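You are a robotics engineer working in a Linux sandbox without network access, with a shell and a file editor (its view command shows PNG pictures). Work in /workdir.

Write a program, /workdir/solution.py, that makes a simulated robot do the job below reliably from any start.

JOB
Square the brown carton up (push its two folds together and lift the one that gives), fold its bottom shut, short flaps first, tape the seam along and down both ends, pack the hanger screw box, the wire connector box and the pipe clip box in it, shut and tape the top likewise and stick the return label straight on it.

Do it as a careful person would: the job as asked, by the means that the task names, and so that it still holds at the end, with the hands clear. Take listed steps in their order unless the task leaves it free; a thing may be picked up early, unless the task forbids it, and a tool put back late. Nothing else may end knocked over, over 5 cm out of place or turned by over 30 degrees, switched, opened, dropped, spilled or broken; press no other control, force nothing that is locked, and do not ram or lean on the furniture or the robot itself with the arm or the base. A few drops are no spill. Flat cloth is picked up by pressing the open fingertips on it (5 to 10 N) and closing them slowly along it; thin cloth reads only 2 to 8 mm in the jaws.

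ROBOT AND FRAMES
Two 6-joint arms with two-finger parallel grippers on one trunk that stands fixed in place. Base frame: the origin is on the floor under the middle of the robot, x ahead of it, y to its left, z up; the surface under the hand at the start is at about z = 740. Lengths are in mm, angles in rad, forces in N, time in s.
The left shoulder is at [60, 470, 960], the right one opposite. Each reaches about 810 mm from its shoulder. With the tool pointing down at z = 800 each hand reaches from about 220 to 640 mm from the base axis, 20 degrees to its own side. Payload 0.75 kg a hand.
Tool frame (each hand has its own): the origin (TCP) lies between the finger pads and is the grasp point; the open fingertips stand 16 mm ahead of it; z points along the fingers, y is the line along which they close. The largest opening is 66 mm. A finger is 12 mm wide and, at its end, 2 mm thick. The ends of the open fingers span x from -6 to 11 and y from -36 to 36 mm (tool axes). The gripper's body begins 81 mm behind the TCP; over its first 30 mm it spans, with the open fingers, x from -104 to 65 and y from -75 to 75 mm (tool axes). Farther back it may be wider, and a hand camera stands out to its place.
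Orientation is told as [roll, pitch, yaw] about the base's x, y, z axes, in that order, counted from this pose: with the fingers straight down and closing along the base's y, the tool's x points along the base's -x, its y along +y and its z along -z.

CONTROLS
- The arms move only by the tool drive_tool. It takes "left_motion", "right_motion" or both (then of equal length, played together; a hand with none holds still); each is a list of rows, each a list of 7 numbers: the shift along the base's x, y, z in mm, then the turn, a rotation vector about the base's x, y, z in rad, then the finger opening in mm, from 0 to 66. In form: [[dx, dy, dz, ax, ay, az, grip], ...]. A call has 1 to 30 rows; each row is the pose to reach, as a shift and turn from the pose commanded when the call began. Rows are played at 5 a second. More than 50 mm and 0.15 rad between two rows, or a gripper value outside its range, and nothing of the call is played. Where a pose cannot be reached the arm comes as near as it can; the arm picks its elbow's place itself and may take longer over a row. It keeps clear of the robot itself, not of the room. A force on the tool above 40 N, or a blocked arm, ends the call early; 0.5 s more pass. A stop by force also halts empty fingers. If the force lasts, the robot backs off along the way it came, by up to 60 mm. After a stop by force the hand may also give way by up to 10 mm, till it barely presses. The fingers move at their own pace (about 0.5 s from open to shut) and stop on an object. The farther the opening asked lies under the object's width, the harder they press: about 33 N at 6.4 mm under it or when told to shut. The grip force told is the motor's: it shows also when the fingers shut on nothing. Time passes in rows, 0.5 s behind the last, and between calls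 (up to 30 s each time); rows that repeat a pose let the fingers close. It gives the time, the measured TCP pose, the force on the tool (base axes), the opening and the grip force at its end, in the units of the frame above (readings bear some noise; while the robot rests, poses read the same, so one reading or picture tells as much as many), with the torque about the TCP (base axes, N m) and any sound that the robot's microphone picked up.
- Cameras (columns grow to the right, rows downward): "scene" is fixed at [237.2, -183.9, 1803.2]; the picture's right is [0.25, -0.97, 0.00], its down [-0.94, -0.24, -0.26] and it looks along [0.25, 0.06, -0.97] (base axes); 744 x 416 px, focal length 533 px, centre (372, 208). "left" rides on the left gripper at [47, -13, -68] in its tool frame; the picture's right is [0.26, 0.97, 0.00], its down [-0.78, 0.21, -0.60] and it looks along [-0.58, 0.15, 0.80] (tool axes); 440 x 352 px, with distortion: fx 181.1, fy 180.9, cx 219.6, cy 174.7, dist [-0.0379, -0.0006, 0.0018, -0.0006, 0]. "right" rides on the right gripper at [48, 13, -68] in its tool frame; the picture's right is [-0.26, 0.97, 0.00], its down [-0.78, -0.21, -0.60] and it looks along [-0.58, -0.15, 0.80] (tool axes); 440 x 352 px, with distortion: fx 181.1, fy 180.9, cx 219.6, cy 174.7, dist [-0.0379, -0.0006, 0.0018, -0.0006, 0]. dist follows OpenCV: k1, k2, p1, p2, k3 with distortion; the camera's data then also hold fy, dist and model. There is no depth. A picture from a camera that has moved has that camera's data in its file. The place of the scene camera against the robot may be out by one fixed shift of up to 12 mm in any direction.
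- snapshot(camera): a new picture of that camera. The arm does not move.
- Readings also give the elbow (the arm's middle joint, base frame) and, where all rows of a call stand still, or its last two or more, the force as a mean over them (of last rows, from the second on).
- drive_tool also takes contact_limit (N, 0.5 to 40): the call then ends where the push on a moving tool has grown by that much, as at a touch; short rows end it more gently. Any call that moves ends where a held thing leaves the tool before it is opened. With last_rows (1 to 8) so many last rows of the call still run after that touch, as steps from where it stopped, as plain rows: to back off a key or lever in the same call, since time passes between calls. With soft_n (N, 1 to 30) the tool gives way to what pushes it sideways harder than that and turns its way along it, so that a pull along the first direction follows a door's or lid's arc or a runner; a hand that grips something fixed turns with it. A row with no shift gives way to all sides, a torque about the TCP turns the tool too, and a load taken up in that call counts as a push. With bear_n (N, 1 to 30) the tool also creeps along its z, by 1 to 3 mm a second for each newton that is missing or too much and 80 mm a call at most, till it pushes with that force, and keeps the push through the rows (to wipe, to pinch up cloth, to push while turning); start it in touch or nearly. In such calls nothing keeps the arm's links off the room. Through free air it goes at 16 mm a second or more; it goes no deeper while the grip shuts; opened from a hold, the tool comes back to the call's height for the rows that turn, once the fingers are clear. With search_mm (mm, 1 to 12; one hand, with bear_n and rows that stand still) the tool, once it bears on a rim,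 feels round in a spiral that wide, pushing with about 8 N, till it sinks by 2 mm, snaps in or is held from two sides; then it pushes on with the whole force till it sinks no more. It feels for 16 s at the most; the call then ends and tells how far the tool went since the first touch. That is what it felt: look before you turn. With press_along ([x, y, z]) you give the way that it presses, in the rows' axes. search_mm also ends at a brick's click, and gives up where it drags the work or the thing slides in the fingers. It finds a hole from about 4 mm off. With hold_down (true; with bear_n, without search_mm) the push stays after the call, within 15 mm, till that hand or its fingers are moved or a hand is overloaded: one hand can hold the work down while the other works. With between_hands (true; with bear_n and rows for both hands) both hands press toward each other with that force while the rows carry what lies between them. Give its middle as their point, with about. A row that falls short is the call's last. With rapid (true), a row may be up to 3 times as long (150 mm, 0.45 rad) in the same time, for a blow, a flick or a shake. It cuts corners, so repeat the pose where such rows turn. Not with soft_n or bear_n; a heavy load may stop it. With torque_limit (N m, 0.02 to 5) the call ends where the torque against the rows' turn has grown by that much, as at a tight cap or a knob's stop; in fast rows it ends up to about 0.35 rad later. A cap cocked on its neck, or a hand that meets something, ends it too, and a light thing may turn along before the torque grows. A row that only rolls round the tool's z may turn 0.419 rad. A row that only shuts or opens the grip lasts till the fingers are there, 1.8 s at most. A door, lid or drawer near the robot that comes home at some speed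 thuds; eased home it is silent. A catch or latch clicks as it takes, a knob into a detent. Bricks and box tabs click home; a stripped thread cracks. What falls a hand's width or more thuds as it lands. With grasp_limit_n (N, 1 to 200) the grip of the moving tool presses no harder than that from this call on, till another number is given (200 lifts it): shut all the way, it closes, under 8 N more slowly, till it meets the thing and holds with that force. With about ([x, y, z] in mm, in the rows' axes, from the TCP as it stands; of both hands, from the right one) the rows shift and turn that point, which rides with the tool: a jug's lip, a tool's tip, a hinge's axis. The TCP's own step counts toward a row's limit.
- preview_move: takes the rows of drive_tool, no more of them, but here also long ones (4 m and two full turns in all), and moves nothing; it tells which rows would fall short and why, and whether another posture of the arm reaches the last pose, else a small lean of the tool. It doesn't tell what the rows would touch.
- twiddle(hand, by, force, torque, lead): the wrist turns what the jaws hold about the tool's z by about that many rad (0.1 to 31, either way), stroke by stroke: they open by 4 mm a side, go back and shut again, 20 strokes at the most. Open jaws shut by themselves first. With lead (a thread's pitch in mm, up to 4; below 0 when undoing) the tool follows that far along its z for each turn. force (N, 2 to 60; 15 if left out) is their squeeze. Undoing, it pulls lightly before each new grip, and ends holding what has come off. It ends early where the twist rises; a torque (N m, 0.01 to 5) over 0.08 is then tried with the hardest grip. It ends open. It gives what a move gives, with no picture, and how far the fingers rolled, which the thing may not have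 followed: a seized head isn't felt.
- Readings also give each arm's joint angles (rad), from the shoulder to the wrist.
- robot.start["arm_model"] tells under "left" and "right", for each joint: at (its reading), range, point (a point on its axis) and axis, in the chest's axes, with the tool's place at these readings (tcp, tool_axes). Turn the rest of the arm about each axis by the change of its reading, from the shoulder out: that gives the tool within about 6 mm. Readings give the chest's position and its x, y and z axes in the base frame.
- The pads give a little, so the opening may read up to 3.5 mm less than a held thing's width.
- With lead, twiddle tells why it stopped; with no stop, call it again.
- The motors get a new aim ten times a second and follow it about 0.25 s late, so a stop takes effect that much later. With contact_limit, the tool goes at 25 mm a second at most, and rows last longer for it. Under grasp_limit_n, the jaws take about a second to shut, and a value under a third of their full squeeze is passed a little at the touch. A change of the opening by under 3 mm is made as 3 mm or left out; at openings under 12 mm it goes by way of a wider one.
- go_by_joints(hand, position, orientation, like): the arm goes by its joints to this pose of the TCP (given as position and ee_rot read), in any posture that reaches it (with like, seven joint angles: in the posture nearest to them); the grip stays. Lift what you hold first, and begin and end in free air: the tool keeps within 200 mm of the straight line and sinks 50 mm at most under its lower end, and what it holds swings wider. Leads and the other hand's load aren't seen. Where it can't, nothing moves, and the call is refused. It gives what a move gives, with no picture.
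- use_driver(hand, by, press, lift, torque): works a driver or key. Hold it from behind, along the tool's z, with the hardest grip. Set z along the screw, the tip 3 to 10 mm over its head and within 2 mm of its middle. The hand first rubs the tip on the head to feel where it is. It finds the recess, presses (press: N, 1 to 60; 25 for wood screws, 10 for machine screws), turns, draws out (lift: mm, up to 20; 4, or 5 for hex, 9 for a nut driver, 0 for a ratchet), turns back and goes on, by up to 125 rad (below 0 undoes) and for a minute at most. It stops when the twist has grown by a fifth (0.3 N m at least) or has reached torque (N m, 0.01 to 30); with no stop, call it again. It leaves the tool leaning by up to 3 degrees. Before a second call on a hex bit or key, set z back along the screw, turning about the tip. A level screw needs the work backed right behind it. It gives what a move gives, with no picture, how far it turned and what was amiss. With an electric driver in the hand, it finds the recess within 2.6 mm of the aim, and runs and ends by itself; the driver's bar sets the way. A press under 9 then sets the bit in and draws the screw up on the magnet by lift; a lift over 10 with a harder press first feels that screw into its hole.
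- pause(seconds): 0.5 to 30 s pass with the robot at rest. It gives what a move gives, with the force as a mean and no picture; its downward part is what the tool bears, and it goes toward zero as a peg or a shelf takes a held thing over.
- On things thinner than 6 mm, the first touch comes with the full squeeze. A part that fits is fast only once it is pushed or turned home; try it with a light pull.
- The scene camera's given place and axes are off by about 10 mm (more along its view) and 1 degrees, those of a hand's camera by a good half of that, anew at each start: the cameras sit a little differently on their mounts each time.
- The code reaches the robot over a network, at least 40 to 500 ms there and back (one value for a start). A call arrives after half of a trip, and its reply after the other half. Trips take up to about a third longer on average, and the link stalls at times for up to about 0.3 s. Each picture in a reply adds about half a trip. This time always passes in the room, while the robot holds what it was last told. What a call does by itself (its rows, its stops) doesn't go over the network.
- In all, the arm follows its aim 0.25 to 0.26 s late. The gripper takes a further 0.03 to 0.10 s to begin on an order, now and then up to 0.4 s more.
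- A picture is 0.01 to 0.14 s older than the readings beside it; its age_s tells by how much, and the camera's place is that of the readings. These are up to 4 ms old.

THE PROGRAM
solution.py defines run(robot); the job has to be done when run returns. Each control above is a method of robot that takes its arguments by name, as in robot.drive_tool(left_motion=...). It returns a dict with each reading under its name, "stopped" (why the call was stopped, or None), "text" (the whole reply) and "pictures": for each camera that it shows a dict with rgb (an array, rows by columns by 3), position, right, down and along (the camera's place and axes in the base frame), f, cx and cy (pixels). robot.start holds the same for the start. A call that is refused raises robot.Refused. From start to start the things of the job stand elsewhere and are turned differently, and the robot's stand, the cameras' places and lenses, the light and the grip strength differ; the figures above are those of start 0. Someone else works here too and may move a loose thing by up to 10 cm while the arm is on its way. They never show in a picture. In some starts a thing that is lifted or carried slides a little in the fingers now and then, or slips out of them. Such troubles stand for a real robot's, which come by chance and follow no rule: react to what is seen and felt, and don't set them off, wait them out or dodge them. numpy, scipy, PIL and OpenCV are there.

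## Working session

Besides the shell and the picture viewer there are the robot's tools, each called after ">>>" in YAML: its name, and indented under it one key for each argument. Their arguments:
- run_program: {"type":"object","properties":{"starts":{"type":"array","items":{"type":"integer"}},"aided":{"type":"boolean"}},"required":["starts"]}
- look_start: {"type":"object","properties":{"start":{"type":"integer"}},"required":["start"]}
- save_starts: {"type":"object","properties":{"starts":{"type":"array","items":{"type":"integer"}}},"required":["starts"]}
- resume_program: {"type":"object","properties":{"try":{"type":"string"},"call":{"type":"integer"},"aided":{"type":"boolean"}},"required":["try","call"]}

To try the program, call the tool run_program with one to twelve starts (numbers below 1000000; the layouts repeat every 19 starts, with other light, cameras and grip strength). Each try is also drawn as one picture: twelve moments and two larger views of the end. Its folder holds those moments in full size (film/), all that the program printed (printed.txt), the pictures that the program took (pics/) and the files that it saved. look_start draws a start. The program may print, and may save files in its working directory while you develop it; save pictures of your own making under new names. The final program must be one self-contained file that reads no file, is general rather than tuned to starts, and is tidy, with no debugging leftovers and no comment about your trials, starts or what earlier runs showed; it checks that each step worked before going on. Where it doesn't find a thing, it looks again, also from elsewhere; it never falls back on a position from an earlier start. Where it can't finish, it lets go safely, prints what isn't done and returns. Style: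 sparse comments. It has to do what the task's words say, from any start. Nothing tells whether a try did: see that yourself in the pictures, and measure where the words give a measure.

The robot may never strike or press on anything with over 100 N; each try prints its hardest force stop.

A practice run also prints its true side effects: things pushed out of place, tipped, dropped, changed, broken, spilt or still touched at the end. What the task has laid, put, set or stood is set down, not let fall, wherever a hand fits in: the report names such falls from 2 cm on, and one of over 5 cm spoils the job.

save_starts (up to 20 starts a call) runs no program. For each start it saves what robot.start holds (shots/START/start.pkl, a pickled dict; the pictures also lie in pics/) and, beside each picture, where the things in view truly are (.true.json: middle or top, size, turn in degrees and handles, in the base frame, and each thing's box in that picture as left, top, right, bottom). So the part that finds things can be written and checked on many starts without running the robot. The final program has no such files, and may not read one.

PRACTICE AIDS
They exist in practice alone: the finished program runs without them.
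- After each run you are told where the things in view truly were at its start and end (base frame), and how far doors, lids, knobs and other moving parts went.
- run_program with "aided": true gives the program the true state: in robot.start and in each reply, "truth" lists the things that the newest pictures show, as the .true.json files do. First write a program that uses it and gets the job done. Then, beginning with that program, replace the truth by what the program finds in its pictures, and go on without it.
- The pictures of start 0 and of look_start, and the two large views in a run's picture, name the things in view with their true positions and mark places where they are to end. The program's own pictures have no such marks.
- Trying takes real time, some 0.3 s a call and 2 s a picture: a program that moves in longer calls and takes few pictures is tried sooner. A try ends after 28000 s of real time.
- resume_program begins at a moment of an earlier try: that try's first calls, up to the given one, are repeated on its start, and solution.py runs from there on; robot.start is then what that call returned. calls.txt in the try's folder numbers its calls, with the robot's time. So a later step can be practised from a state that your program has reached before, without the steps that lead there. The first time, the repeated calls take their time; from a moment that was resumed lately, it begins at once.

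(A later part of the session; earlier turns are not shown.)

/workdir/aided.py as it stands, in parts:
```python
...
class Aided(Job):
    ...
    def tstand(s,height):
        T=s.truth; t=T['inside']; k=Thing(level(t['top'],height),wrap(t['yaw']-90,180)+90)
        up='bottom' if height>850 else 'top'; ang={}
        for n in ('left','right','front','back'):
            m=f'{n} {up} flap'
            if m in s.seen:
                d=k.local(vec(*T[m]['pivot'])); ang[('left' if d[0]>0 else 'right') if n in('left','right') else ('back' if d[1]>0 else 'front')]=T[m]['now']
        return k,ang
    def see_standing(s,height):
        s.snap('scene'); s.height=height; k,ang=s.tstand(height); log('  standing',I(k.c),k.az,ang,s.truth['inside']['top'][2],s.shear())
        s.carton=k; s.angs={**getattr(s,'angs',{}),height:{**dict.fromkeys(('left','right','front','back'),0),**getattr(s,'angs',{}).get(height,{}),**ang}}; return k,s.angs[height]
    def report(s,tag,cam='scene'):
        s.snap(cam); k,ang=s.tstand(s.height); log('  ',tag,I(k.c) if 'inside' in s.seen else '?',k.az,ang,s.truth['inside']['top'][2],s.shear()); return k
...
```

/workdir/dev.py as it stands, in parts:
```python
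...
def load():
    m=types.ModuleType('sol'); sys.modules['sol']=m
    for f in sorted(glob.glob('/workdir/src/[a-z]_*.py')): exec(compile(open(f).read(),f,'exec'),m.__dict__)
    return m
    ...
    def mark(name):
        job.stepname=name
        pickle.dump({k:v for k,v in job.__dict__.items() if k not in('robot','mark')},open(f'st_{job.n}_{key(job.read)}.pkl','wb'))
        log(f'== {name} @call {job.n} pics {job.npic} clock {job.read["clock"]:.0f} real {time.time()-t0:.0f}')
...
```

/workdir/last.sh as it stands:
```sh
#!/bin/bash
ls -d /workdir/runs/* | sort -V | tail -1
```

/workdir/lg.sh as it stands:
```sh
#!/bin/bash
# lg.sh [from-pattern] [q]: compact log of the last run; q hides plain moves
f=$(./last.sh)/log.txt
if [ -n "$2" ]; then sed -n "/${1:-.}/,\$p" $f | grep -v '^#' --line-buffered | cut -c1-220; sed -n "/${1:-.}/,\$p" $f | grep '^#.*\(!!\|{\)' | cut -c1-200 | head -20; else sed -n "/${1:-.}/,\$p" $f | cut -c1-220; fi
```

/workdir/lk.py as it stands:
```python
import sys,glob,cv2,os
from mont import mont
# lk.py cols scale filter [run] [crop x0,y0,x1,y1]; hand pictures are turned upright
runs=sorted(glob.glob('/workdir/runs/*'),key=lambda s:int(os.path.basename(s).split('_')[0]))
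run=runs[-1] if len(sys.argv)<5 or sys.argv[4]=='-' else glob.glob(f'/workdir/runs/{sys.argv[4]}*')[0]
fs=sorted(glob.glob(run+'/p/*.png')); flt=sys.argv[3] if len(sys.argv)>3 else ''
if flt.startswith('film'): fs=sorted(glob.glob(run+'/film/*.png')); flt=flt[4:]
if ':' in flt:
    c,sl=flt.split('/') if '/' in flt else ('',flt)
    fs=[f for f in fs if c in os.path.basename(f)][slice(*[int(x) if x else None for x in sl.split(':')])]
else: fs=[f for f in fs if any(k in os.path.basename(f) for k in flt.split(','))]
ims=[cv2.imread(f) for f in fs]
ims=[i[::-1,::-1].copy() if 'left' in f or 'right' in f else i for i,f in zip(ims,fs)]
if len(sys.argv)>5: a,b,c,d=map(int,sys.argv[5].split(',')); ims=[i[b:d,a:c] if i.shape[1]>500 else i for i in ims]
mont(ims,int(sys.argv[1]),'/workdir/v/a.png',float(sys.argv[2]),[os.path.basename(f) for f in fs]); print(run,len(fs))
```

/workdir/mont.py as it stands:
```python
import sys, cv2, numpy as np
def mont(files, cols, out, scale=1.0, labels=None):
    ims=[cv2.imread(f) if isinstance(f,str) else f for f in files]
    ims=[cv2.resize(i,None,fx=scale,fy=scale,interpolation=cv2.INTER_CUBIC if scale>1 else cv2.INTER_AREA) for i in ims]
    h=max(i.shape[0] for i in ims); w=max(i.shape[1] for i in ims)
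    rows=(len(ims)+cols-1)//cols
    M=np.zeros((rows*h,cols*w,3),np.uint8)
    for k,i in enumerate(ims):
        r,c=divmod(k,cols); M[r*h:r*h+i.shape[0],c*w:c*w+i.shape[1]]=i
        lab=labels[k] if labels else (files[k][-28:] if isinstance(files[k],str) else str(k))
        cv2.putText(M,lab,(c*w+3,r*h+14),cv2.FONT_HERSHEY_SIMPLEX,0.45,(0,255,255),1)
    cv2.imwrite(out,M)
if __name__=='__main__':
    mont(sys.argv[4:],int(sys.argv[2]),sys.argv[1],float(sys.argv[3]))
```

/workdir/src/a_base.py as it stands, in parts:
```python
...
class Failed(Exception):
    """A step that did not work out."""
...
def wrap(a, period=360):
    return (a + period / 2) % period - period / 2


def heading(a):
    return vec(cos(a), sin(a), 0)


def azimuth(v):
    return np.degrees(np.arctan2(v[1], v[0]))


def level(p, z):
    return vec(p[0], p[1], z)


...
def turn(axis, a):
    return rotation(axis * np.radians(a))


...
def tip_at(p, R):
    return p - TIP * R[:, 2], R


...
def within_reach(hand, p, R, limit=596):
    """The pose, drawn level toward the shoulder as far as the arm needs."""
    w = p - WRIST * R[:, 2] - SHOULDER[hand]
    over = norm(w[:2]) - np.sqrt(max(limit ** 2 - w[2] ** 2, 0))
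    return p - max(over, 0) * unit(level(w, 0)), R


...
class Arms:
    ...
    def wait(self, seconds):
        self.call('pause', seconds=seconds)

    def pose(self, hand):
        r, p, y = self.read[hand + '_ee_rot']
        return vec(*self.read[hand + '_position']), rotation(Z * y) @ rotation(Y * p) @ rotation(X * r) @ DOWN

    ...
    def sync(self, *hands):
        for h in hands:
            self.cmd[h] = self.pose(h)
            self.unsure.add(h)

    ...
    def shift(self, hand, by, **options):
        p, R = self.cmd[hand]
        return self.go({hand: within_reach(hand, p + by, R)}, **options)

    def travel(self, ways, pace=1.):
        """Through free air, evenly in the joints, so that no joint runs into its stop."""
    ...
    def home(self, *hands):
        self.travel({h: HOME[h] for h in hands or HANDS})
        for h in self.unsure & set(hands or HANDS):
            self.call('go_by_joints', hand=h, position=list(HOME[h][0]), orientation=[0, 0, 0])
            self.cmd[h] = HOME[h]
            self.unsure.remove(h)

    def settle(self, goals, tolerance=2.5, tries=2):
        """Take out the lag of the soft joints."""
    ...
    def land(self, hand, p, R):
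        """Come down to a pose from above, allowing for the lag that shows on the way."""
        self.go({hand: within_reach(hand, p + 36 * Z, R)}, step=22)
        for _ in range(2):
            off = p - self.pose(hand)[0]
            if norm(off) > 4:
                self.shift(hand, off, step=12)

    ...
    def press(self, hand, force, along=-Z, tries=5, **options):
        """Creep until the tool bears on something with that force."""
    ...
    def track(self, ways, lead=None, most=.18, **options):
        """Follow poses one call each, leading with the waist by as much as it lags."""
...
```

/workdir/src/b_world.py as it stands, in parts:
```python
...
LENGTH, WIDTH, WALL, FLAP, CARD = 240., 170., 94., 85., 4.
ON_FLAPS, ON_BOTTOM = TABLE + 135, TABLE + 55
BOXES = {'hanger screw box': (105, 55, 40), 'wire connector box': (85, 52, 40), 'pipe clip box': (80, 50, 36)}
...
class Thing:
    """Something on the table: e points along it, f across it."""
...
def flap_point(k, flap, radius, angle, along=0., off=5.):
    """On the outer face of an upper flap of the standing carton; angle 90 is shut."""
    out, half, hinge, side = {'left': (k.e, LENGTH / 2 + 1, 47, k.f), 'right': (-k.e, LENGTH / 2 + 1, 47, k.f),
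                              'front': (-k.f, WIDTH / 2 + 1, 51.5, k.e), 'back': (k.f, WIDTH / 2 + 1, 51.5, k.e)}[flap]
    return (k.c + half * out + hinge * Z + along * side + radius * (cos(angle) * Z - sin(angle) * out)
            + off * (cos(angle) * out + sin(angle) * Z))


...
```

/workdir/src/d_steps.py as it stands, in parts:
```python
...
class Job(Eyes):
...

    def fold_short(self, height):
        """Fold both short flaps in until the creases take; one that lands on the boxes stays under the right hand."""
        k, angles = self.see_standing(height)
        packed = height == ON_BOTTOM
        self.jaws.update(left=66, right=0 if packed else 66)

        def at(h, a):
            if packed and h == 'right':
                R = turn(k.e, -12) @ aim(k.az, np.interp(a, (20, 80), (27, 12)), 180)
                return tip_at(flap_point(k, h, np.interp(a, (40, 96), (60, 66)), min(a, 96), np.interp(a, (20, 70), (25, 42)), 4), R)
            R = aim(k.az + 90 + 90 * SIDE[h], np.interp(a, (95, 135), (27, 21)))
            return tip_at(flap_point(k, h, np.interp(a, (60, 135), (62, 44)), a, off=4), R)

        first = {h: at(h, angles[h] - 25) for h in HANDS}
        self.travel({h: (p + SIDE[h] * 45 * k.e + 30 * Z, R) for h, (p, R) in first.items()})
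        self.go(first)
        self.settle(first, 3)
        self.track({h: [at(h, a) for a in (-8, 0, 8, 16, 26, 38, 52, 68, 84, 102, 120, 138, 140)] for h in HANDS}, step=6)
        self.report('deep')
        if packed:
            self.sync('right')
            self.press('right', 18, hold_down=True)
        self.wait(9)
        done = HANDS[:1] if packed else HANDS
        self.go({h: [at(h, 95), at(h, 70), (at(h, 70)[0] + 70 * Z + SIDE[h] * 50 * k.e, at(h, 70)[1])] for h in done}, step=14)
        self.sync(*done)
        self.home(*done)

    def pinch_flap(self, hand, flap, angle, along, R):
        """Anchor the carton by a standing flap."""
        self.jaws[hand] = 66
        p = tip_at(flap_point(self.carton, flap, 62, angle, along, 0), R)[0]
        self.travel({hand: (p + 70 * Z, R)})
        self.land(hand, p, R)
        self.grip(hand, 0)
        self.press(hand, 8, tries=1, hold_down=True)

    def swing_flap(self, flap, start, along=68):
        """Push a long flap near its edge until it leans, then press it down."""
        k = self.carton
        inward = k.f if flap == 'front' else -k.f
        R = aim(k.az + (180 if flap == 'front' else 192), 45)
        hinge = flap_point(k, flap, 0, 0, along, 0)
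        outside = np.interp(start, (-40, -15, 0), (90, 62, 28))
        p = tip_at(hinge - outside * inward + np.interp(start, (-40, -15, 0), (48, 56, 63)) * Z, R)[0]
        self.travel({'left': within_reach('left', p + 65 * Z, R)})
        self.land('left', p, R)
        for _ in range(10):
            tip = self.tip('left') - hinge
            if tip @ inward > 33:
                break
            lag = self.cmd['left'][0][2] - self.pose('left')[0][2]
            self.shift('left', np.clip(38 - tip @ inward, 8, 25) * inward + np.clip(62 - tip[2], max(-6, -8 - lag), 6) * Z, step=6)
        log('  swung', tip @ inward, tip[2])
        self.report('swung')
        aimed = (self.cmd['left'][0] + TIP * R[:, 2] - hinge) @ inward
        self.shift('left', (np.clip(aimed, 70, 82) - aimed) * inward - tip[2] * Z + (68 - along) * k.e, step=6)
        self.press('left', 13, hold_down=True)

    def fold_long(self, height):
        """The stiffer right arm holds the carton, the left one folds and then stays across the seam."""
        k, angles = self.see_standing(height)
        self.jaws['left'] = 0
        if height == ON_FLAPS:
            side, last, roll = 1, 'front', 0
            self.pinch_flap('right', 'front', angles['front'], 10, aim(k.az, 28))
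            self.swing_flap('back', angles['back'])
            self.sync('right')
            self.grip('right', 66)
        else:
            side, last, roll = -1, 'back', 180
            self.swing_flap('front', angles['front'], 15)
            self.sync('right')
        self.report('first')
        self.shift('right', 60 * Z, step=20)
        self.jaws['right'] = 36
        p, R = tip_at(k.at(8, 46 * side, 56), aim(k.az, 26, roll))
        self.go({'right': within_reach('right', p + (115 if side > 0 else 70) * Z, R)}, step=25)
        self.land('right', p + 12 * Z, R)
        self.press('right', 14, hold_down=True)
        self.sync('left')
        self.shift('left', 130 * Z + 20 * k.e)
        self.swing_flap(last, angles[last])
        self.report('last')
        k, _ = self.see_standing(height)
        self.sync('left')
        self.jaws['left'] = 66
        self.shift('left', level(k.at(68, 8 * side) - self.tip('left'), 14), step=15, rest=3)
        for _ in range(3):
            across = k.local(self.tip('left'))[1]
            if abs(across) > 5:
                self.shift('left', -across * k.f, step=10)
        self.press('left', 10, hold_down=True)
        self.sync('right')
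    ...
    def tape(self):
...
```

>>> resume_program:
  try: "089_start5"
  call: 403
  aided: true

```text
start 5: the program ran to its end; ended at 759 s after 66 calls; force stops 0; side effects: rt carton back top is still touched; picture: runs/091_start5/film.png
truly, at the start (base frame, mm): hanger screw box middle [398.0, 162.0, 760.0], turned 84.0 degrees; brown carton inside top [475.0, -165.0, 828.0], turned -90.0 degrees; wire connector box middle [503.0, 227.0, 760.0], turned -74.0 degrees; pipe clip box middle [512.0, 92.0, 758.0], turned 139.0 degrees; return label middle [620.0, 80.0, 815.0], turned -90.0 degrees; brown carton left bottom flap middle [430.0, -130.0, 749.0], turned to 0.0 degrees (shut 90.0, open 0.0); brown carton front bottom flap middle [426.0, -165.0, 742.0], turned to 0.0 degrees (shut 90.0, open 0.0); brown carton left wall middle [520.0, -130.0, 749.0], turned to 2.0 degrees (shut 90.0, open 0.0); brown carton back bottom flap middle [426.0, -335.0, 752.0], turned to 0.0 degrees (shut 90.0, open 0.0); brown carton back wall middle [520.0, -335.0, 752.0], turned to 178.0 degrees (shut 90.0, open 0.0); brown carton left top flap middle [610.0, -130.0, 749.0], turned to 0.0 degrees (shut 90.0, open 0.0); brown carton front top flap middle [614.0, -165.0, 742.0], turned to 0.0 degrees (shut 90.0, open 0.0); label feeder middle [646.0, 80.0, 777.0], turned -90.0 degrees; brown carton back top flap middle [614.0, -335.0, 752.0], turned to 0.0 degrees (shut 90.0, open 0.0)
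truly, at the end (base frame, mm): brown carton middle [482.0, -3.0, 792.0], turned -92.0 degrees; hanger screw box middle [399.0, -46.0, 807.0], turned 88.0 degrees; brown carton inside top [395.0, 0.0, 748.0], turned -92.0 degrees; pipe clip box middle [399.0, 9.0, 764.0], turned 87.0 degrees; return label middle [620.0, 80.0, 815.0], turned -90.0 degrees; brown carton left top flap middle [396.0, 82.0, 841.0], turned to 87.9 degrees (shut 90.0, open 0.0); brown carton front top flap middle [493.0, -3.0, 885.0], turned to -14.8 degrees (shut 90.0, open 0.0); brown carton back top flap middle [316.0, 9.0, 886.0], turned to 9.8 degrees (shut 90.0, open 0.0); brown carton left bottom flap middle [396.0, 82.0, 745.0], turned to 89.7 degrees (shut 90.0, open 0.0); brown carton back wall middle [309.0, 9.0, 792.0], turned to 87.9 degrees (shut 90.0, open 0.0); brown carton right top flap middle [394.0, -80.0, 858.0], turned to 64.2 degrees (shut 90.0, open 0.0); brown carton front bottom flap middle [439.0, -1.0, 742.0], turned to 90.0 degrees (shut 90.0, open 0.0); brown carton back bottom flap middle [352.0, 8.0, 742.0], turned to 90.0 degrees (shut 90.0, open 0.0); brown carton right bottom flap middle [395.0, -75.0, 745.0], turned to 89.7 degrees (shut 90.0, open 0.0); brown carton right wall middle [392.0, -119.0, 792.0], turned to 92.1 degrees (shut 90.0, open 0.0); label feeder middle [646.0, 80.0, 777.0], turned -90.0 degrees
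truly, parts that move: brown carton left bottom flap turns from 90 (shut) to 0 (open) degrees: 0 at the start, 0 to 89.9 on the way, 89.7 at the end; brown carton front bottom flap turns from 90 (shut) to 0 (open) degrees: 0 at the start, 0 to 90.1 on the way, 90 at the end; brown carton left wall turns from 90 (shut) to 0 (open) degrees: 2 at the start, 2 to 92.1 on the way, 92.1 at the end; brown carton back bottom flap turns from 90 (shut) to 0 (open) degrees: 0 at the start, 0 to 90.1 on the way, 90 at the end; brown carton back wall turns from 90 (shut) to 0 (open) degrees: 178 at the start, 87.9 to 178 on the way, 87.9 at the end; brown carton left top flap turns from 90 (shut) to 0 (open) degrees: 0 at the start, 0 to 144 on the way, 87.9 at the end; brown carton front top flap turns from 90 (shut) to 0 (open) degrees: 0 at the start, -14.9 to 0 on the way, -14.8 at the end; brown carton back top flap turns from 90 (shut) to 0 (open) degrees: 0 at the start, -1.1 to 26 on the way, 9.8 at the end
```

```bash
cd /workdir && ./lg.sh . q | head -5; ./lg.sh '== long' | cut -c1-120 | head -56; python lk.py 4 0.8 scene/-8: - 150,20,560,340
```

```text
  standing (416,-3,795) 97.0 {'left': 1.3, 'right': 0.1} 748.0 []
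== shut @call 412 pics 86 clock 657 real 3
  standing (416,-3,795) 97.0 {'left': 1.3, 'right': 0.1} 748.0 []
   deep (414,-2,795) 99.0 {'left': 140.3, 'right': 97.1, 'back': -14.9, 'front': -1.1} 748.0 [92.1]
== long @call 436 pics 88 clock 699 real 81
== long @call 436 pics 88 clock 699 real 81
  standing (414,-2,795) 99.0 {'left': 94.9, 'right': 97.7, 'back': -14.9, 'front': -1.1} 748.0 [92.1]
#438 L(293,11,977) lag(2,-5,8) F(-5,8,-1) g0
#439 L(295,7,954) lag(-0,-1,2) F(1,-1,4) g0
#440 L(295,6,919) lag(-1,-2,3) F(1,-1,4) g0
#441 L(311,10,914) lag(9,-2,9) F(-9,8,2) g0
#442 L(327,8,919) lag(17,4,9) F(-11,9,2) g0
#443 L(349,9,920) lag(20,7,9) F(-12,7,1) g0
#444 L(366,13,921) lag(18,5,8) F(-15,12,4) g0
  swung 40.1 62.9
   swung (429,1,795) 92.0 {'left': 88.3, 'right': 97.6, 'back': -14.9, 'front': 24.0} 748.0 [92.1]
#446 L(356,40,884) lag(30,32,-18) F(-6,-10,21) g0
#447 L(356,41,883) lag(30,32,-17) F(-3,-14,14) g0 bear13
   first (436,1,795) 89.0 {'left': 88.3, 'right': 97.7, 'back': -14.9, 'front': 24.3} 748.0 [92.1]
#449 R(464,-68,863) lag(10,13,47) F(-0,0,-6) g0
#450 R(399,-44,889) lag(-30,36,47) F(23,10,-8) g35
#451 R(398,-41,888) lag(-29,33,25) F(18,3,8) g35
#452 R(400,-31,882) lag(-61,56,21) F(4,4,0) g36 !!stopped in row 4 (right hand): the arm was blocked; the commanded pose
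#453 R(400,-29,877) lag(-32,20,0) F(16,4,3) g35
#454 R(398,-22,867) lag(-30,14,10) F(10,-2,20) g35 bear14
#455 R(398,-22,867) lag(-30,14,0) F(9,-0,16) g35 bear14
#456 L(354,66,1003) lag(-3,0,14) F(0,-0,-6) g0
#457 L(548,101,976) lag(-2,-2,3) F(-12,6,-3) g0
#458 L(550,99,953) lag(-5,-0,-3) F(2,0,3) g0
#459 L(545,100,914) lag(-4,-2,-3) F(2,-1,4) g0
#460 L(520,96,904) lag(-4,-2,13) F(14,-8,-3) g0
#461 L(495,93,910) lag(-4,-2,13) F(13,-8,-3) g0
#462 L(470,87,918) lag(-4,-0,11) F(11,-7,-4) g0
#463 L(446,84,921) lag(-4,-1,10) F(10,-7,-4) g0
  swung 38.2 62.6
   swung (425,-6,795) 77.0 {'left': 88.1, 'right': 79.1, 'back': -14.8, 'front': 14.5} 748.0 [92.1]
#465 L(437,84,893) lag(-22,-6,-25) F(7,2,18) g0
#466 L(436,85,892) lag(-21,-6,-24) F(8,0,14) g0 bear13
   last (423,-2,795) 79.0 {'left': 88.1, 'right': 79.5, 'back': -14.8, 'front': 15.0} 751.0 [92.1]
  standing (423,-2,795) 79.0 {'left': 88.1, 'right': 79.6, 'back': -14.8, 'front': 15.0} 751.0 [92.1]
#469 L(431,90,893) lag(-8,-13,13) F(9,6,8) g65
#470 L(431,89,894) lag(-8,-12,13) F(6,9,10) g65 bear10
#471 R(358,-63,942) lag(13,-7,26) F(10,10,-2) g36
#472 R(281,-464,1079) lag(9,-6,11) F(8,-0,4) g36
   straddled (395,0,795) 88.0 {'left': 87.9, 'right': 64.2, 'back': -14.8, 'front': 9.8} 748.0 [92.1]
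[ 62.6 -16.6  86.8]
== end @call 474 pics 95 clock 759 real 216
/workdir/runs/091_start5 8
```

View /workdir/v/a.png

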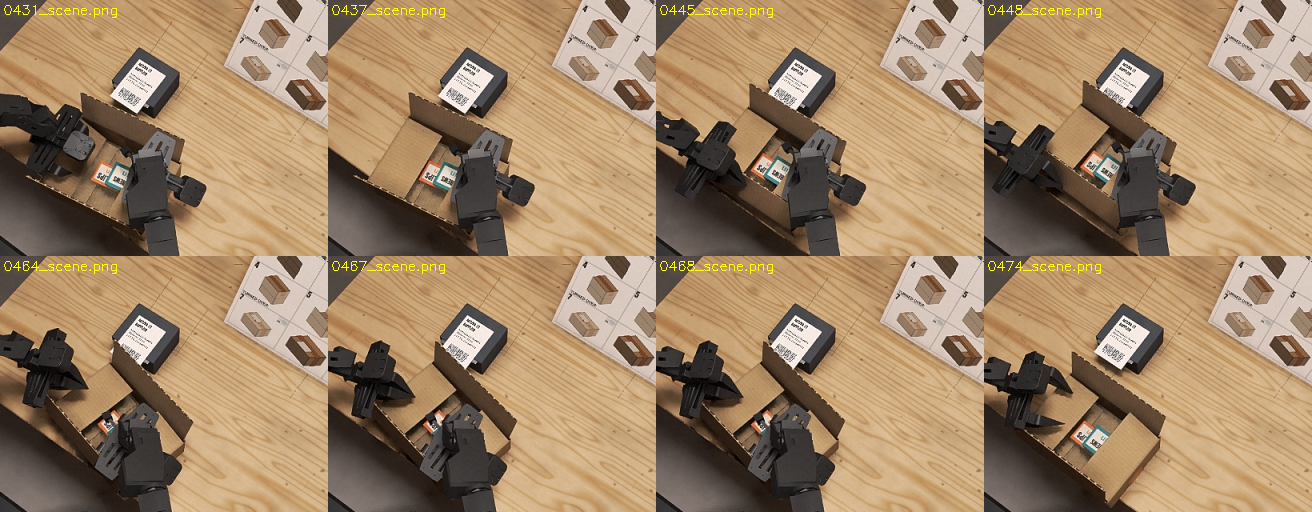

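```bash
cd /workdir && for r in runs/0[5-7]*; do grep -H -A3 '== long' $r/log.txt 2>/dev/null | grep standing | cut -c1-150; grep -h '   back \|   front ' $r/log.txt 2>/dev/null| cut -c1-130; done | tail -22; f=$(grep -l 'straddled' runs/07*/log.txt | tail -1); sed -n '/deep/,/straddled/p' $f | cut -c1-110 | head -42
```

```text
   front (467,-132,875) 102.0 {'left': 88.6, 'right': 108.5, 'front': 8.4, 'back': 0.0} 921.0 [92.2]
   back (432,-141,875) 54.0 {'left': 88.5, 'right': 89.2, 'front': 1.5, 'back': 9.5} 921.0 [90.7]
   back (380,-145,875) 106.0 {'left': 111.0, 'right': 89.3, 'front': -1.0, 'back': 73.8} 922.0 [92.1]
   front (374,-126,875) 103.0 {'left': 90.1, 'right': 90.0, 'front': 72.4, 'back': 90.3} 919.0 [87.7]
   back (430,-138,875) 121.0 {'left': 88.6, 'right': 89.3, 'front': -2.9, 'back': 37.4} 921.0 [87.7]
   front (479,-100,875) 134.0 {'left': 95.7, 'right': 89.3, 'front': -7.3, 'back': 52.4} 918.0 [87.7]
   back (425,-142,875) 121.0 {'left': 90.0, 'right': 90.0, 'front': 1.8, 'back': 90.3} 921.0 [87.7]
   front (466,-84,875) 154.0 {'left': 109.4, 'right': 89.7, 'front': -9.0, 'back': 89.0} 925.0 [87.7]
   back (426,-139,875) 122.0 {'left': 90.0, 'right': 90.0, 'front': 1.2, 'back': 90.3} 921.0 [87.7]
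   front (432,-138,875) 119.0 {'left': 90.0, 'right': 90.1, 'front': 25.7, 'back': 90.3} 921.0 [89.5]
   back (428,-139,875) 122.0 {'left': 90.0, 'right': 90.0, 'front': -0.1, 'back': 90.3} 921.0 [87.7]
   front (435,-135,875) 121.0 {'left': 90.1, 'right': 90.0, 'front': 42.7, 'back': 90.3} 921.0 [88.2]
   back (426,-138,875) 123.0 {'left': 90.1, 'right': 90.0, 'front': 0.5, 'back': 90.3} 921.0 [87.7]
   front (434,-135,875) 120.0 {'left': 90.0, 'right': 90.0, 'front': 90.3, 'back': 90.3} 921.0 [89.4]
runs/064_start5/log.txt-  standing (388,-84,875) 89.0 {'right': 88.2, 'front': 0.0, 'back': -0.1} 919.0 [88.2]
   back ? 89.0 {'left': 90.0, 'right': 90.0, 'front': -1.5, 'back': 90.3} 919.0 [87.8]
   front ? 89.0 {'left': 90.0, 'right': 90.0, 'front': 90.3, 'back': 90.3} 919.0 [92.0]
   back (396,-77,875) 92.0 {'left': 90.0, 'right': 90.0, 'front': -0.9, 'back': 90.3} 919.0 [87.8]
   front (407,-84,875) 87.0 {'left': 90.0, 'right': 90.0, 'front': 90.3, 'back': 90.3} 919.0 [91.9]
runs/079_start5/log.txt-  standing (398,-47,795) 104.0 {'right': 76.3} 748.0 []
   back ? 104.0 {'left': 100.3, 'right': 76.3, 'back': -40.8, 'front': 0.8} 748.0 [92.1]
   front ? 104.0 {'left': 60.1, 'right': 77.1, 'back': -40.5, 'front': 4.8} 748.0 [89.8]
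   deep ? 104.0 {'left': 100.1, 'right': 126.4, 'back': -40.8, 'front': -0.6} 748.0 [92.1]
#418 L(370,71,946) lag(-2,2,5) F(8,-9,-1) g66 R(419,-169,925) lag(9,2,25) F(0,1,-7) g66
#419 L(293,473,1102) lag(-3,-3,-12) F(7,0,4) g66 R(297,-466,1107) lag(-7,-4,-17) F(9,1,5) g66
== long @call 419 pics 85 clock 688 real 240
  standing (398,-47,795) 104.0 {'right': 76.3} 748.0 []
#421 R(314,-67,1002) lag(-0,2,-10) F(-8,-8,-2) g66
#422 R(317,-64,976) lag(-3,-1,-18) F(2,1,4) g66
#423 R(314,-66,922) lag(-3,-0,-17) F(2,1,5) g66
#424 R(313,-66,920) lag(-2,-1,-16) F(1,1,8) g2
#425 R(313,-66,920) lag(-2,-1,-16) F(-2,-2,11) g2 bear8
#426 L(484,60,991) lag(4,-3,-5) F(-9,6,-2) g0
#427 L(487,58,970) lag(1,-1,-13) F(0,-1,5) g0
#428 L(489,58,920) lag(0,-2,-12) F(2,-1,4) g0
#429 L(465,53,903) lag(-0,-3,5) F(10,-8,-4) g0
#430 L(441,48,910) lag(-0,-4,3) F(11,-8,-6) g0
#431 L(423,43,916) lag(-1,-4,3) F(10,-8,-4) g0
  swung 37.9 58.5
#432 L(402,36,884) lag(-9,-4,-23) F(4,-1,8) g0
#433 L(395,34,857) lag(-2,-2,4) F(0,-0,5) g0 bear13
#434 L(394,28,852) lag(-2,4,5) F(-3,1,15) g0 bear13
#435 L(394,26,852) lag(-2,5,0) F(-4,2,15) g0 bear13
   back ? 104.0 {'left': 100.3, 'right': 76.3, 'back': -40.8, 'front': 0.8} 748.0 [92.1]
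#437 R(314,-67,916) lag(-1,1,4) F(0,1,3) g66
#438 R(313,-69,959) lag(0,3,21) F(1,1,-7) g66
#439 R(440,-37,968) lag(2,2,12) F(-14,-12,-3) g36
#440 R(442,-36,908) lag(0,1,5) F(3,2,5) g36
#441 R(443,-35,877) lag(-1,1,6) F(2,1,4) g36
#442 R(445,-33,840) lag(-2,-0,43) F(2,-1,16) g37 bear14
#443 R(446,-33,839) lag(-3,-1,1) F(1,-2,16) g37 bear14
#444 L(386,56,940) lag(4,-11,41) F(-0,-1,-6) g0
#445 L(266,12,953) lag(1,-10,33) F(5,-9,-3) g0
#446 L(266,12,937) lag(1,-10,21) F(-0,-1,5) g0
#447 L(267,7,915) lag(2,-15,27) F(-4,8,3) g0
#448 L(268,1,922) lag(1,-14,26) F(-4,8,-1) g0
#449 L(279,1,922) lag(14,-8,25) F(-9,8,3) g0
#450 L(290,-1,922) lag(28,-0,23) F(-13,8,5) g0
#451 L(317,6,922) lag(25,-1,21) F(-15,10,8) g0
#452 L(341,13,920) lag(19,-3,22) F(-11,7,4) g0
  swung 45.0 61.3
#453 L(335,-2,888) lag(32,13,-9) F(-4,2,3) g9 !!stopped in row 11 (left hand): the force on the tool passed it
#454 L(338,-6,890) lag(-4,3,-2) F(-7,7,14) g0 bear13
   front ? 104.0 {'left': 60.1, 'right': 77.1, 'back': -40.5, 'front': 4.8} 748.0 [89.8]
```

```bash
cd /workdir && python - <<'E'
s=open('src/d_steps.py').read()
a=s.index("    def fold_short("); b=s.index("    def pinch_flap(")
s=s[:a]+'''    def fold_short(self, height):
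        """Fold both short flaps far in, as they spring back; one that lands on the boxes stays under the right hand."""
        k, angles = self.see_standing(height)
        packed = height == ON_BOTTOM
        self.jaws.update(left=56, right=0 if packed else 56)

        def at(h, a):
            if packed and h == 'right':
                R = turn(k.e, -15) @ aim(k.az, np.interp(a, (20, 80), (27, 12)), 180)
                return tip_at(flap_point(k, h, np.interp(a, (40, 96), (60, 66)), min(a, 96), np.interp(a, (20, 70), (25, 46)), 4), R)
            R = aim(k.az + 90 + 90 * SIDE[h], np.interp(a, (85, 160), (27, -3)), 180)
            return tip_at(flap_point(k, h, np.interp(a, (60, 135), (62, 48)), a, 5 * packed, 4), R)

        first = {h: at(h, angles[h] - 25) for h in HANDS}
        self.travel({h: (p + SIDE[h] * 45 * k.e + 30 * Z, R) for h, (p, R) in first.items()})
        self.go(first)
        self.settle(first, 3)
        self.track({h: [at(h, a) for a in (-8, 0, 8, 16, 26, 38, 52, 68, 84, 102, 120, 138, 155, 168)] for h in HANDS}, step=6)
        self.report('deep')
        if packed:
            self.sync('right')
            self.press('right', 18, hold_down=True)
        self.wait(2)
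        done = HANDS[:1] if packed else HANDS
        self.go({h: [at(h, 130), at(h, 95), at(h, 70), (at(h, 70)[0] + 70 * Z + SIDE[h] * 50 * k.e, at(h, 70)[1])] for h in done}, step=14)
        self.sync(*done)
        self.home(*done)

'''+s[b:]
s=s.replace("""        self.report('first')
""","""        k = self.report('first'); assert job_ok(self)
""")
open('src/d_steps.py','w').write(s)
E
cat >> aided.py <<'E'
def job_ok(s): a=s.tstand(s.height)[1]; return max(a.get('front',90),a.get('back',0))>80
E
```

```text
(no output)
```

>>> resume_program:
  try: "089_start5"
  call: 403
  aided: true

```text
start 5: the program ran to its end; ended at 713 s after 41 calls; force stops 0; side effects: rt carton right top is still touched; rt carton back top is still touched; picture: runs/092_start5/film.png
truly, at the start (base frame, mm): hanger screw box middle [398.0, 162.0, 760.0], turned 84.0 degrees; brown carton inside top [475.0, -165.0, 828.0], turned -90.0 degrees; wire connector box middle [503.0, 227.0, 760.0], turned -74.0 degrees; pipe clip box middle [512.0, 92.0, 758.0], turned 139.0 degrees; return label middle [620.0, 80.0, 815.0], turned -90.0 degrees; brown carton left bottom flap middle [430.0, -130.0, 749.0], turned to 0.0 degrees (shut 90.0, open 0.0); brown carton front bottom flap middle [426.0, -165.0, 742.0], turned to 0.0 degrees (shut 90.0, open 0.0); brown carton left wall middle [520.0, -130.0, 749.0], turned to 2.0 degrees (shut 90.0, open 0.0); brown carton back bottom flap middle [426.0, -335.0, 752.0], turned to 0.0 degrees (shut 90.0, open 0.0); brown carton back wall middle [520.0, -335.0, 752.0], turned to 178.0 degrees (shut 90.0, open 0.0); brown carton left top flap middle [610.0, -130.0, 749.0], turned to 0.0 degrees (shut 90.0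, open 0.0); brown carton front top flap middle [614.0, -165.0, 742.0], turned to 0.0 degrees (shut 90.0, open 0.0); label feeder middle [646.0, 80.0, 777.0], turned -90.0 degrees; brown carton back top flap middle [614.0, -335.0, 752.0], turned to 0.0 degrees (shut 90.0, open 0.0)
truly, at the end (base frame, mm): brown carton middle [527.0, -3.0, 792.0], turned -93.0 degrees; hanger screw box middle [443.0, -43.0, 806.0], turned 87.0 degrees; brown carton inside top [440.0, 2.0, 748.0], turned -93.0 degrees; pipe clip box middle [443.0, 12.0, 764.0], turned 87.0 degrees; return label middle [620.0, 80.0, 815.0], turned -90.0 degrees; brown carton back top flap middle [372.0, 13.0, 882.0], turned to 25.6 degrees (shut 90.0, open 0.0); brown carton right top flap middle [437.0, -74.0, 833.0], turned to 97.7 degrees (shut 90.0, open 0.0); brown carton front top flap middle [538.0, -4.0, 885.0], turned to -14.9 degrees (shut 90.0, open 0.0); brown carton back wall middle [354.0, 14.0, 792.0], turned to 87.9 degrees (shut 90.0, open 0.0); brown carton right wall middle [433.0, -116.0, 792.0], turned to 92.1 degrees (shut 90.0, open 0.0); brown carton left top flap middle [443.0, 84.0, 835.0], turned to 95.8 degrees (shut 90.0, open 0.0); brown carton right bottom flap middle [437.0, -73.0, 745.0], turned to 89.7 degrees (shut 90.0, open 0.0); brown carton front bottom flap middle [483.0, 0.0, 742.0], turned to 90.0 degrees (shut 90.0, open 0.0); brown carton back bottom flap middle [397.0, 11.0, 742.0], turned to 90.0 degrees (shut 90.0, open 0.0); brown carton left bottom flap middle [443.0, 84.0, 745.0], turned to 89.7 degrees (shut 90.0, open 0.0); label feeder middle [646.0, 80.0, 777.0], turned -90.0 degrees
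truly, parts that move: brown carton left bottom flap turns from 90 (shut) to 0 (open) degrees: 0 at the start, 0 to 89.9 on the way, 89.7 at the end; brown carton front bottom flap turns from 90 (shut) to 0 (open) degrees: 0 at the start, 0 to 90.2 on the way, 90 at the end; brown carton left wall turns from 90 (shut) to 0 (open) degrees: 2 at the start, 2 to 92.1 on the way, 92.1 at the end; brown carton back bottom flap turns from 90 (shut) to 0 (open) degrees: 0 at the start, 0 to 90.1 on the way, 90 at the end; brown carton back wall turns from 90 (shut) to 0 (open) degrees: 178 at the start, 87.9 to 178 on the way, 87.9 at the end; brown carton left top flap turns from 90 (shut) to 0 (open) degrees: 0 at the start, 0 to 160.3 on the way, 95.8 at the end; brown carton front top flap turns from 90 (shut) to 0 (open) degrees: 0 at the start, -14.9 to 0 on the way, -14.9 at the end; brown carton back top flap turns from 90 (shut) to 0 (open) degrees: 0 at the start, -1.1 to 25.6 on the way, 25.6 at the end
```

```bash
cd /workdir && ./lg.sh '#426' | cut -c1-120 | head -60; python lk.py 4 0.8 scene/-8: - 150,20,560,340
```

```text
#426 L(407,68,863) lag(-0,-5,4) F(-4,5,6) g56 R(456,-55,862) lag(3,3,6) F(-11,-11,3) g0
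#427 L(406,68,847) lag(3,-1,3) F(-7,4,3) g56 R(459,-53,852) lag(5,-2,2) F(-3,-3,7) g0
#428 L(406,73,832) lag(7,4,3) F(-7,6,3) g56 R(459,-54,852) lag(9,-5,2) F(-5,-3,5) g0
#429 L(409,85,822) lag(7,4,3) F(-8,6,3) g56 R(459,-54,852) lag(13,-9,2) F(-5,-3,6) g0
#430 L(408,96,812) lag(6,3,4) F(-8,6,3) g56 R(459,-54,852) lag(16,-12,2) F(-10,-6,6) g0
#431 L(408,101,811) lag(5,7,1) F(-1,-2,3) g56 R(462,-56,852) lag(16,-14,2) F(-11,-6,6) g0
   deep (415,-4,795) 98.0 {'left': 159.1, 'right': 97.1, 'back': -14.9, 'front': -1.1} 748.0 [92.1]
#433 R(468,-54,851) lag(-6,-2,1) F(-7,-2,19) g0 bear18
#435 L(406,120,936) lag(-0,0,14) F(9,-8,-2) g56
#436 L(293,468,1101) lag(-3,2,-11) F(7,-1,4) g56
== long @call 437 pics 88 clock 694 real 75
  standing (415,-4,795) 98.0 {'left': 95.9, 'right': 97.6, 'back': -14.9, 'front': -1.1} 748.0 [92.1]
#439 L(291,11,976) lag(5,-5,10) F(-5,7,0) g0
#440 L(294,5,953) lag(2,1,3) F(0,-1,4) g0
#441 L(296,6,920) lag(1,1,4) F(2,-2,4) g0
#442 L(314,12,915) lag(9,-1,8) F(-9,10,2) g0
#443 L(334,14,917) lag(13,1,11) F(-12,9,0) g0
#444 L(352,12,921) lag(20,6,10) F(-13,8,1) g0
#445 L(366,14,921) lag(18,6,10) F(-14,11,1) g0
  swung 39.4 62.8
   swung (429,2,795) 92.0 {'left': 95.8, 'right': 97.6, 'back': -14.9, 'front': 24.6} 748.0 [92.1]
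#447 L(364,46,883) lag(24,28,-15) F(-5,-8,18) g0
#448 L(364,46,882) lag(24,27,-15) F(-3,-12,15) g0 bear13
   first (440,2,795) 87.0 {'left': 95.8, 'right': 97.7, 'back': -14.9, 'front': 25.6} 748.0 [92.1]
Traceback (most recent call last):
  File "/workdir/dev.py", line 55, in run
    try: S.main(job)
         ~~~~~~^^^^^
  File "cfg", line 4, in main
  File "/workdir/src/d_steps.py", line 575, in shut
    self.fold_long(height)
    ~~~~~~~~~~~~~~^^^^^^^^
  File "/workdir/src/d_steps.py", line 324, in fold_long
    k = self.report('first'); assert job_ok(self)
                                     ~~~~~~^^^^^^
AssertionError

== end @call 449 pics 91 clock 713 real 118
/workdir/runs/092_start5 6
```

View /workdir/v/a.png

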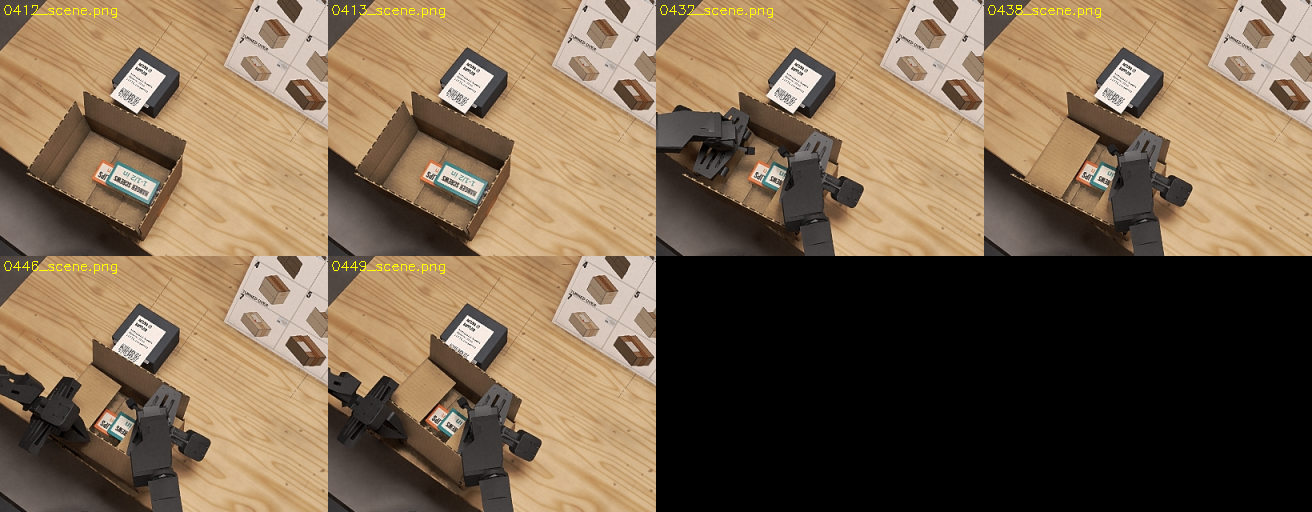

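```bash
cd /workdir && python - <<'E'
s=open('src/d_steps.py').read()
a=s.index("    def swing_flap("); b=s.index("    def fold_long(")
s=s[:a]+'''    def swing_flap(self, flap, start, along=68):
        """Push a long flap near its edge until it is seen to lean well, then press it down."""
        k = self.carton
        inward = k.f if flap == 'front' else -k.f
        R = aim(k.az + (180 if flap == 'front' else 192), 45)
        hinge = flap_point(k, flap, 0, 0, along, 0)
        outside = np.interp(start, (-40, -15, 0), (90, 62, 28))
        p = tip_at(hinge - outside * inward + np.interp(start, (-40, -15, 0), (52, 62, 68)) * Z, R)[0]
        self.travel({'left': within_reach('left', p + 65 * Z, R)})
        self.land('left', p, R)
        angle = start
        for _ in range(10):
            tip = self.tip('left') - hinge
            if tip @ inward > 12:
                angle = self.see_standing(k.c[2])[1][flap]
            if angle > 46:
                break
            lag = self.cmd['left'][0][2] - self.pose('left')[0][2]
            drop = np.clip(4 + 64 * cos(max(angle + 18, 0)) - tip[2], max(-14, -14 - lag), 6)
            self.shift('left', np.clip(np.interp(angle, (20, 45), (24, 12)), 0, 24) * inward + drop * Z, step=6)
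        else:
            raise Failed(f'the {flap} flap would not fold')
        log('  swung', tip @ inward, tip[2], angle)
        self.shift('left', 64 * (1 - sin(angle)) * inward - tip[2] * Z + (68 - along) * k.e, step=6)
        self.press('left', 13, hold_down=True)

'''+s[b:]
s=s.replace("p, R = tip_at(k.at(8, 46 * side, 56)","k, _ = self.see_standing(height)\n        p, R = tip_at(k.at(8, 46 * side, 56)")
open('src/d_steps.py','w').write(s)
s=open('aided.py').read()
s=s.replace("T=s.truth; t=T['inside']; k=Thing(level(t['top'],height),wrap(t['yaw']-90,180)+90)","""T=s.truth; t=T['inside']; k=Thing(level(t['top'],height),wrap(t['yaw']-90,180)+90)
        if 'inside' not in s.seen:
            up='bottom' if height>850 else 'top'
            for n,d in (('front',87),('back',87)):
                m=f'{n} {up} flap'
                if m in s.seen and 'axis' in T[m]:
                    az=wrap(azimuth(T[m]['axis'])-90,180)+90; pv=vec(*T[m]['pivot']); f=heading(az-90); k=Thing(level(pv-np.sign((pv-k.c)@f)*d*f,height),az); break""")
open('aided.py','w').write(s)
E
python - <<'E'
import pickle,glob
d=pickle.load(open('/workdir/runs/092_start5/p/0449_scene.pkl','rb'))
for t in d['truth']: print({k:v for k,v in t.items() if k!='box'})
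E
grep -n '69[345]\.[0-9] s' runs/092_start5/calls.txt; ls runs/092_start5/st_437*
```

```text
{'name': 'brown carton', 'centre': [527.0, -3.0, 792.0], 'size': [240.0, 101.0, 4.0], 'yaw': -93.0, 'tilt': 90, 'foot_top_z': [742.0, 843.0]}
{'name': 'hanger screw box', 'centre': [443.0, -43.0, 806.0], 'size': [105.0, 55.0, 40.0], 'yaw': 87.0, 'tilt': 0, 'foot_top_z': [786.0, 827.0]}
{'name': 'brown carton inside', 'top': [440.0, 2.0, 748.0], 'size': [228.0, 158.0], 'yaw': -93.0}
{'name': 'pipe clip box', 'centre': [443.0, 12.0, 764.0], 'size': [80.0, 50.0, 36.0], 'yaw': 87.0, 'tilt': 3, 'foot_top_z': [743.0, 784.0]}
{'name': 'return label', 'centre': [620.0, 80.0, 815.0], 'size': [76.0, 114.0, 0.0], 'yaw': -90.0, 'tilt': 0, 'foot_top_z': [814.0, 816.0]}
{'name': 'brown carton back top flap', 'centre': [372.0, 13.0, 882.0], 'handles': [[387.0, 12.0, 913.0]], 'moves': 'turns', 'axis': [0.06, 1.0, 0.0], 'pivot': [354.0, 14.0, 843.0], 'now': 25.6, 'shut_open': [90.0, 0.0]}
{'name': 'brown carton right top flap', 'centre': [437.0, -74.0, 833.0], 'handles': [[440.0, -39.0, 829.0]], 'moves': 'turns', 'axis': [-1.0, 0.1, 0.0], 'pivot': [433.0, -116.0, 839.0], 'now': 97.7, 'shut_open': [90.0, 0.0]}
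{'name': 'brown carton front top flap', 'centre': [538.0, -4.0, 885.0], 'handles': [[546.0, -4.0, 918.0]], 'moves': 'turns', 'axis': [-0.06, -1.0, 0.0], 'pivot': [527.0, -3.0, 843.0], 'now': -14.9, 'shut_open': [90.0, 0.0]}
{'name': 'brown carton back wall', 'centre': [354.0, 14.0, 792.0], 'moves': 'turns', 'axis': [0.0, 0.0, -1.0], 'pivot': [348.0, -106.0, 792.0], 'now': 87.9, 'shut_open': [90.0, 0.0]}
{'name': 'brown carton right wall', 'centre': [433.0, -116.0, 792.0], 'moves': 'turns', 'axis': [0.0, 0.0, -1.0], 'pivot': [517.0, -123.0, 792.0], 'now': 92.1, 'shut_open': [90.0, 0.0]}
{'name': 'brown carton left top flap', 'centre': [443.0, 84.0, 835.0], 'handles': [[440.0, 50.0, 831.0]], 'moves': 'turns', 'axis': [1.0, -0.1, 0.0], 'pivot': [447.0, 127.0, 839.0], 'now': 95.8, 'shut_open': [90.0, 0.0]}
{'name': 'brown carton right bottom flap', 'centre': [437.0, -73.0, 745.0], 'handles': [[468.0, -41.0, 745.0]], 'moves': 'turns', 'axis': [1.0, -0.1, 0.0], 'pivot': [433.0, -116.0, 746.0], 'now': 89.7, 'shut_open': [90.0, 0.0]}
{'name': 'brown carton front bottom flap', 'centre': [483.0, 0.0, 742.0], 'handles': [[451.0, 41.0, 742.0]], 'moves': 'turns', 'axis': [0.06, 1.0, 0.0], 'pivot': [527.0, -3.0, 742.0], 'now': 90.0, 'shut_open': [90.0, 0.0]}
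{'name': 'brown carton back bottom flap', 'centre': [397.0, 11.0, 742.0], 'handles': [[429.0, -30.0, 742.0]], 'moves': 'turns', 'axis': [-0.06, -1.0, 0.0], 'pivot': [354.0, 14.0, 742.0], 'now': 90.0, 'shut_open': [90.0, 0.0]}
{'name': 'brown carton left bottom flap', 'centre': [443.0, 84.0, 745.0], 'handles': [[413.0, 52.0, 745.0]], 'moves': 'turns', 'axis': [-1.0, 0.1, 0.0], 'pivot': [447.0, 127.0, 746.0], 'now': 89.7, 'shut_open': [90.0, 0.0]}
{'name': 'label feeder', 'centre': [646.0, 80.0, 777.0], 'size': [120.0, 118.0, 75.0], 'yaw': -90.0, 'tilt': 0, 'foot_top_z': [740.0, 815.0]}
431:431 693.3 s drive_tool
432:432 694.2 s go_by_joints
433:433 694.3 s snapshot
runs/092_start5/st_437_694.2_291_468.pkl
```

```bash
cd /workdir && sed -i 's/ON_FLAPS, ON_BOTTOM = TABLE + 135, TABLE + 55/ON_FLAPS, ON_BOTTOM = TABLE + 135, TABLE + 53/' src/b_world.py && cat > cfg.py <<'E'
exec(open('/workdir/aided.py').read())
def main(job):
    job.angs[ON_BOTTOM]=job.angs[795]
    job.mark('long'); job.fold_long(ON_BOTTOM); job.mark('tape'); assert min(job.angs[ON_BOTTOM][n] for n in ('front','back'))>80
    job.watch=0; job.tape()
E
```

```text
(no output)
```

>>> resume_program:
  try: "092_start5"
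  call: 432
  aided: true

```text
start 5: the program ran to its end; ended at 717 s after 21 calls; force stops 1, the hardest at 40 N; side effects: rt carton back top is still touched; rt carton right top is still touched; picture: runs/093_start5/film.png
truly, at the start (base frame, mm): hanger screw box middle [398.0, 162.0, 760.0], turned 84.0 degrees; brown carton inside top [475.0, -165.0, 828.0], turned -90.0 degrees; wire connector box middle [503.0, 227.0, 760.0], turned -74.0 degrees; pipe clip box middle [512.0, 92.0, 758.0], turned 139.0 degrees; return label middle [620.0, 80.0, 815.0], turned -90.0 degrees; brown carton left bottom flap middle [430.0, -130.0, 749.0], turned to 0.0 degrees (shut 90.0, open 0.0); brown carton front bottom flap middle [426.0, -165.0, 742.0], turned to 0.0 degrees (shut 90.0, open 0.0); brown carton left wall middle [520.0, -130.0, 749.0], turned to 2.0 degrees (shut 90.0, open 0.0); brown carton back bottom flap middle [426.0, -335.0, 752.0], turned to 0.0 degrees (shut 90.0, open 0.0); brown carton back wall middle [520.0, -335.0, 752.0], turned to 178.0 degrees (shut 90.0, open 0.0); brown carton left top flap middle [610.0, -130.0, 749.0], turned to 0.0 degrees (shut 90.0, open 0.0); brown carton front top flap middle [614.0, -165.0, 742.0], turned to 0.0 degrees (shut 90.0, open 0.0); label feeder middle [646.0, 80.0, 777.0], turned -90.0 degrees; brown carton back top flap middle [614.0, -335.0, 752.0], turned to 0.0 degrees (shut 90.0, open 0.0)
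truly, at the end (base frame, mm): brown carton middle [561.0, -49.0, 792.0], turned -102.0 degrees; hanger screw box middle [475.0, -77.0, 807.0], turned 78.0 degrees; brown carton inside top [476.0, -31.0, 748.0], turned -102.0 degrees; pipe clip box middle [485.0, -22.0, 764.0], turned 77.0 degrees; return label middle [650.0, 76.0, 815.0], turned -76.0 degrees; brown carton back top flap middle [415.0, -12.0, 880.0], turned to 31.4 degrees (shut 90.0, open 0.0); brown carton right top flap middle [463.0, -106.0, 835.0], turned to 95.9 degrees (shut 90.0, open 0.0); brown carton front top flap middle [572.0, -51.0, 885.0], turned to -14.8 degrees (shut 90.0, open 0.0); brown carton right wall middle [452.0, -148.0, 792.0], turned to 92.1 degrees (shut 90.0, open 0.0); brown carton back wall middle [393.0, -8.0, 792.0], turned to 88.0 degrees (shut 90.0, open 0.0); brown carton right bottom flap middle [463.0, -106.0, 745.0], turned to 89.7 degrees (shut 90.0, open 0.0); brown carton front bottom flap middle [519.0, -40.0, 742.0], turned to 90.0 degrees (shut 90.0, open 0.0); brown carton left top flap middle [491.0, 49.0, 835.0], turned to 95.7 degrees (shut 90.0, open 0.0); brown carton back bottom flap middle [435.0, -17.0, 742.0], turned to 90.0 degrees (shut 90.0, open 0.0); brown carton left bottom flap middle [491.0, 49.0, 745.0], turned to 89.7 degrees (shut 90.0, open 0.0); label feeder middle [646.0, 80.0, 777.0], turned -90.0 degrees
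truly, parts that move: brown carton left bottom flap turns from 90 (shut) to 0 (open) degrees: 0 at the start, 0 to 89.9 on the way, 89.7 at the end; brown carton front bottom flap turns from 90 (shut) to 0 (open) degrees: 0 at the start, 0 to 90.2 on the way, 90 at the end; brown carton left wall turns from 90 (shut) to 0 (open) degrees: 2 at the start, 2 to 92.1 on the way, 92.1 at the end; brown carton back bottom flap turns from 90 (shut) to 0 (open) degrees: 0 at the start, 0 to 90.1 on the way, 90 at the end; brown carton back wall turns from 90 (shut) to 0 (open) degrees: 178 at the start, 87.9 to 178 on the way, 88 at the end; brown carton left top flap turns from 90 (shut) to 0 (open) degrees: 0 at the start, 0 to 160.3 on the way, 95.7 at the end; brown carton front top flap turns from 90 (shut) to 0 (open) degrees: 0 at the start, -14.9 to 0 on the way, -14.8 at the end; brown carton back top flap turns from 90 (shut) to 0 (open) degrees: 0 at the start, -1.1 to 33.7 on the way, 31.4 at the end
```

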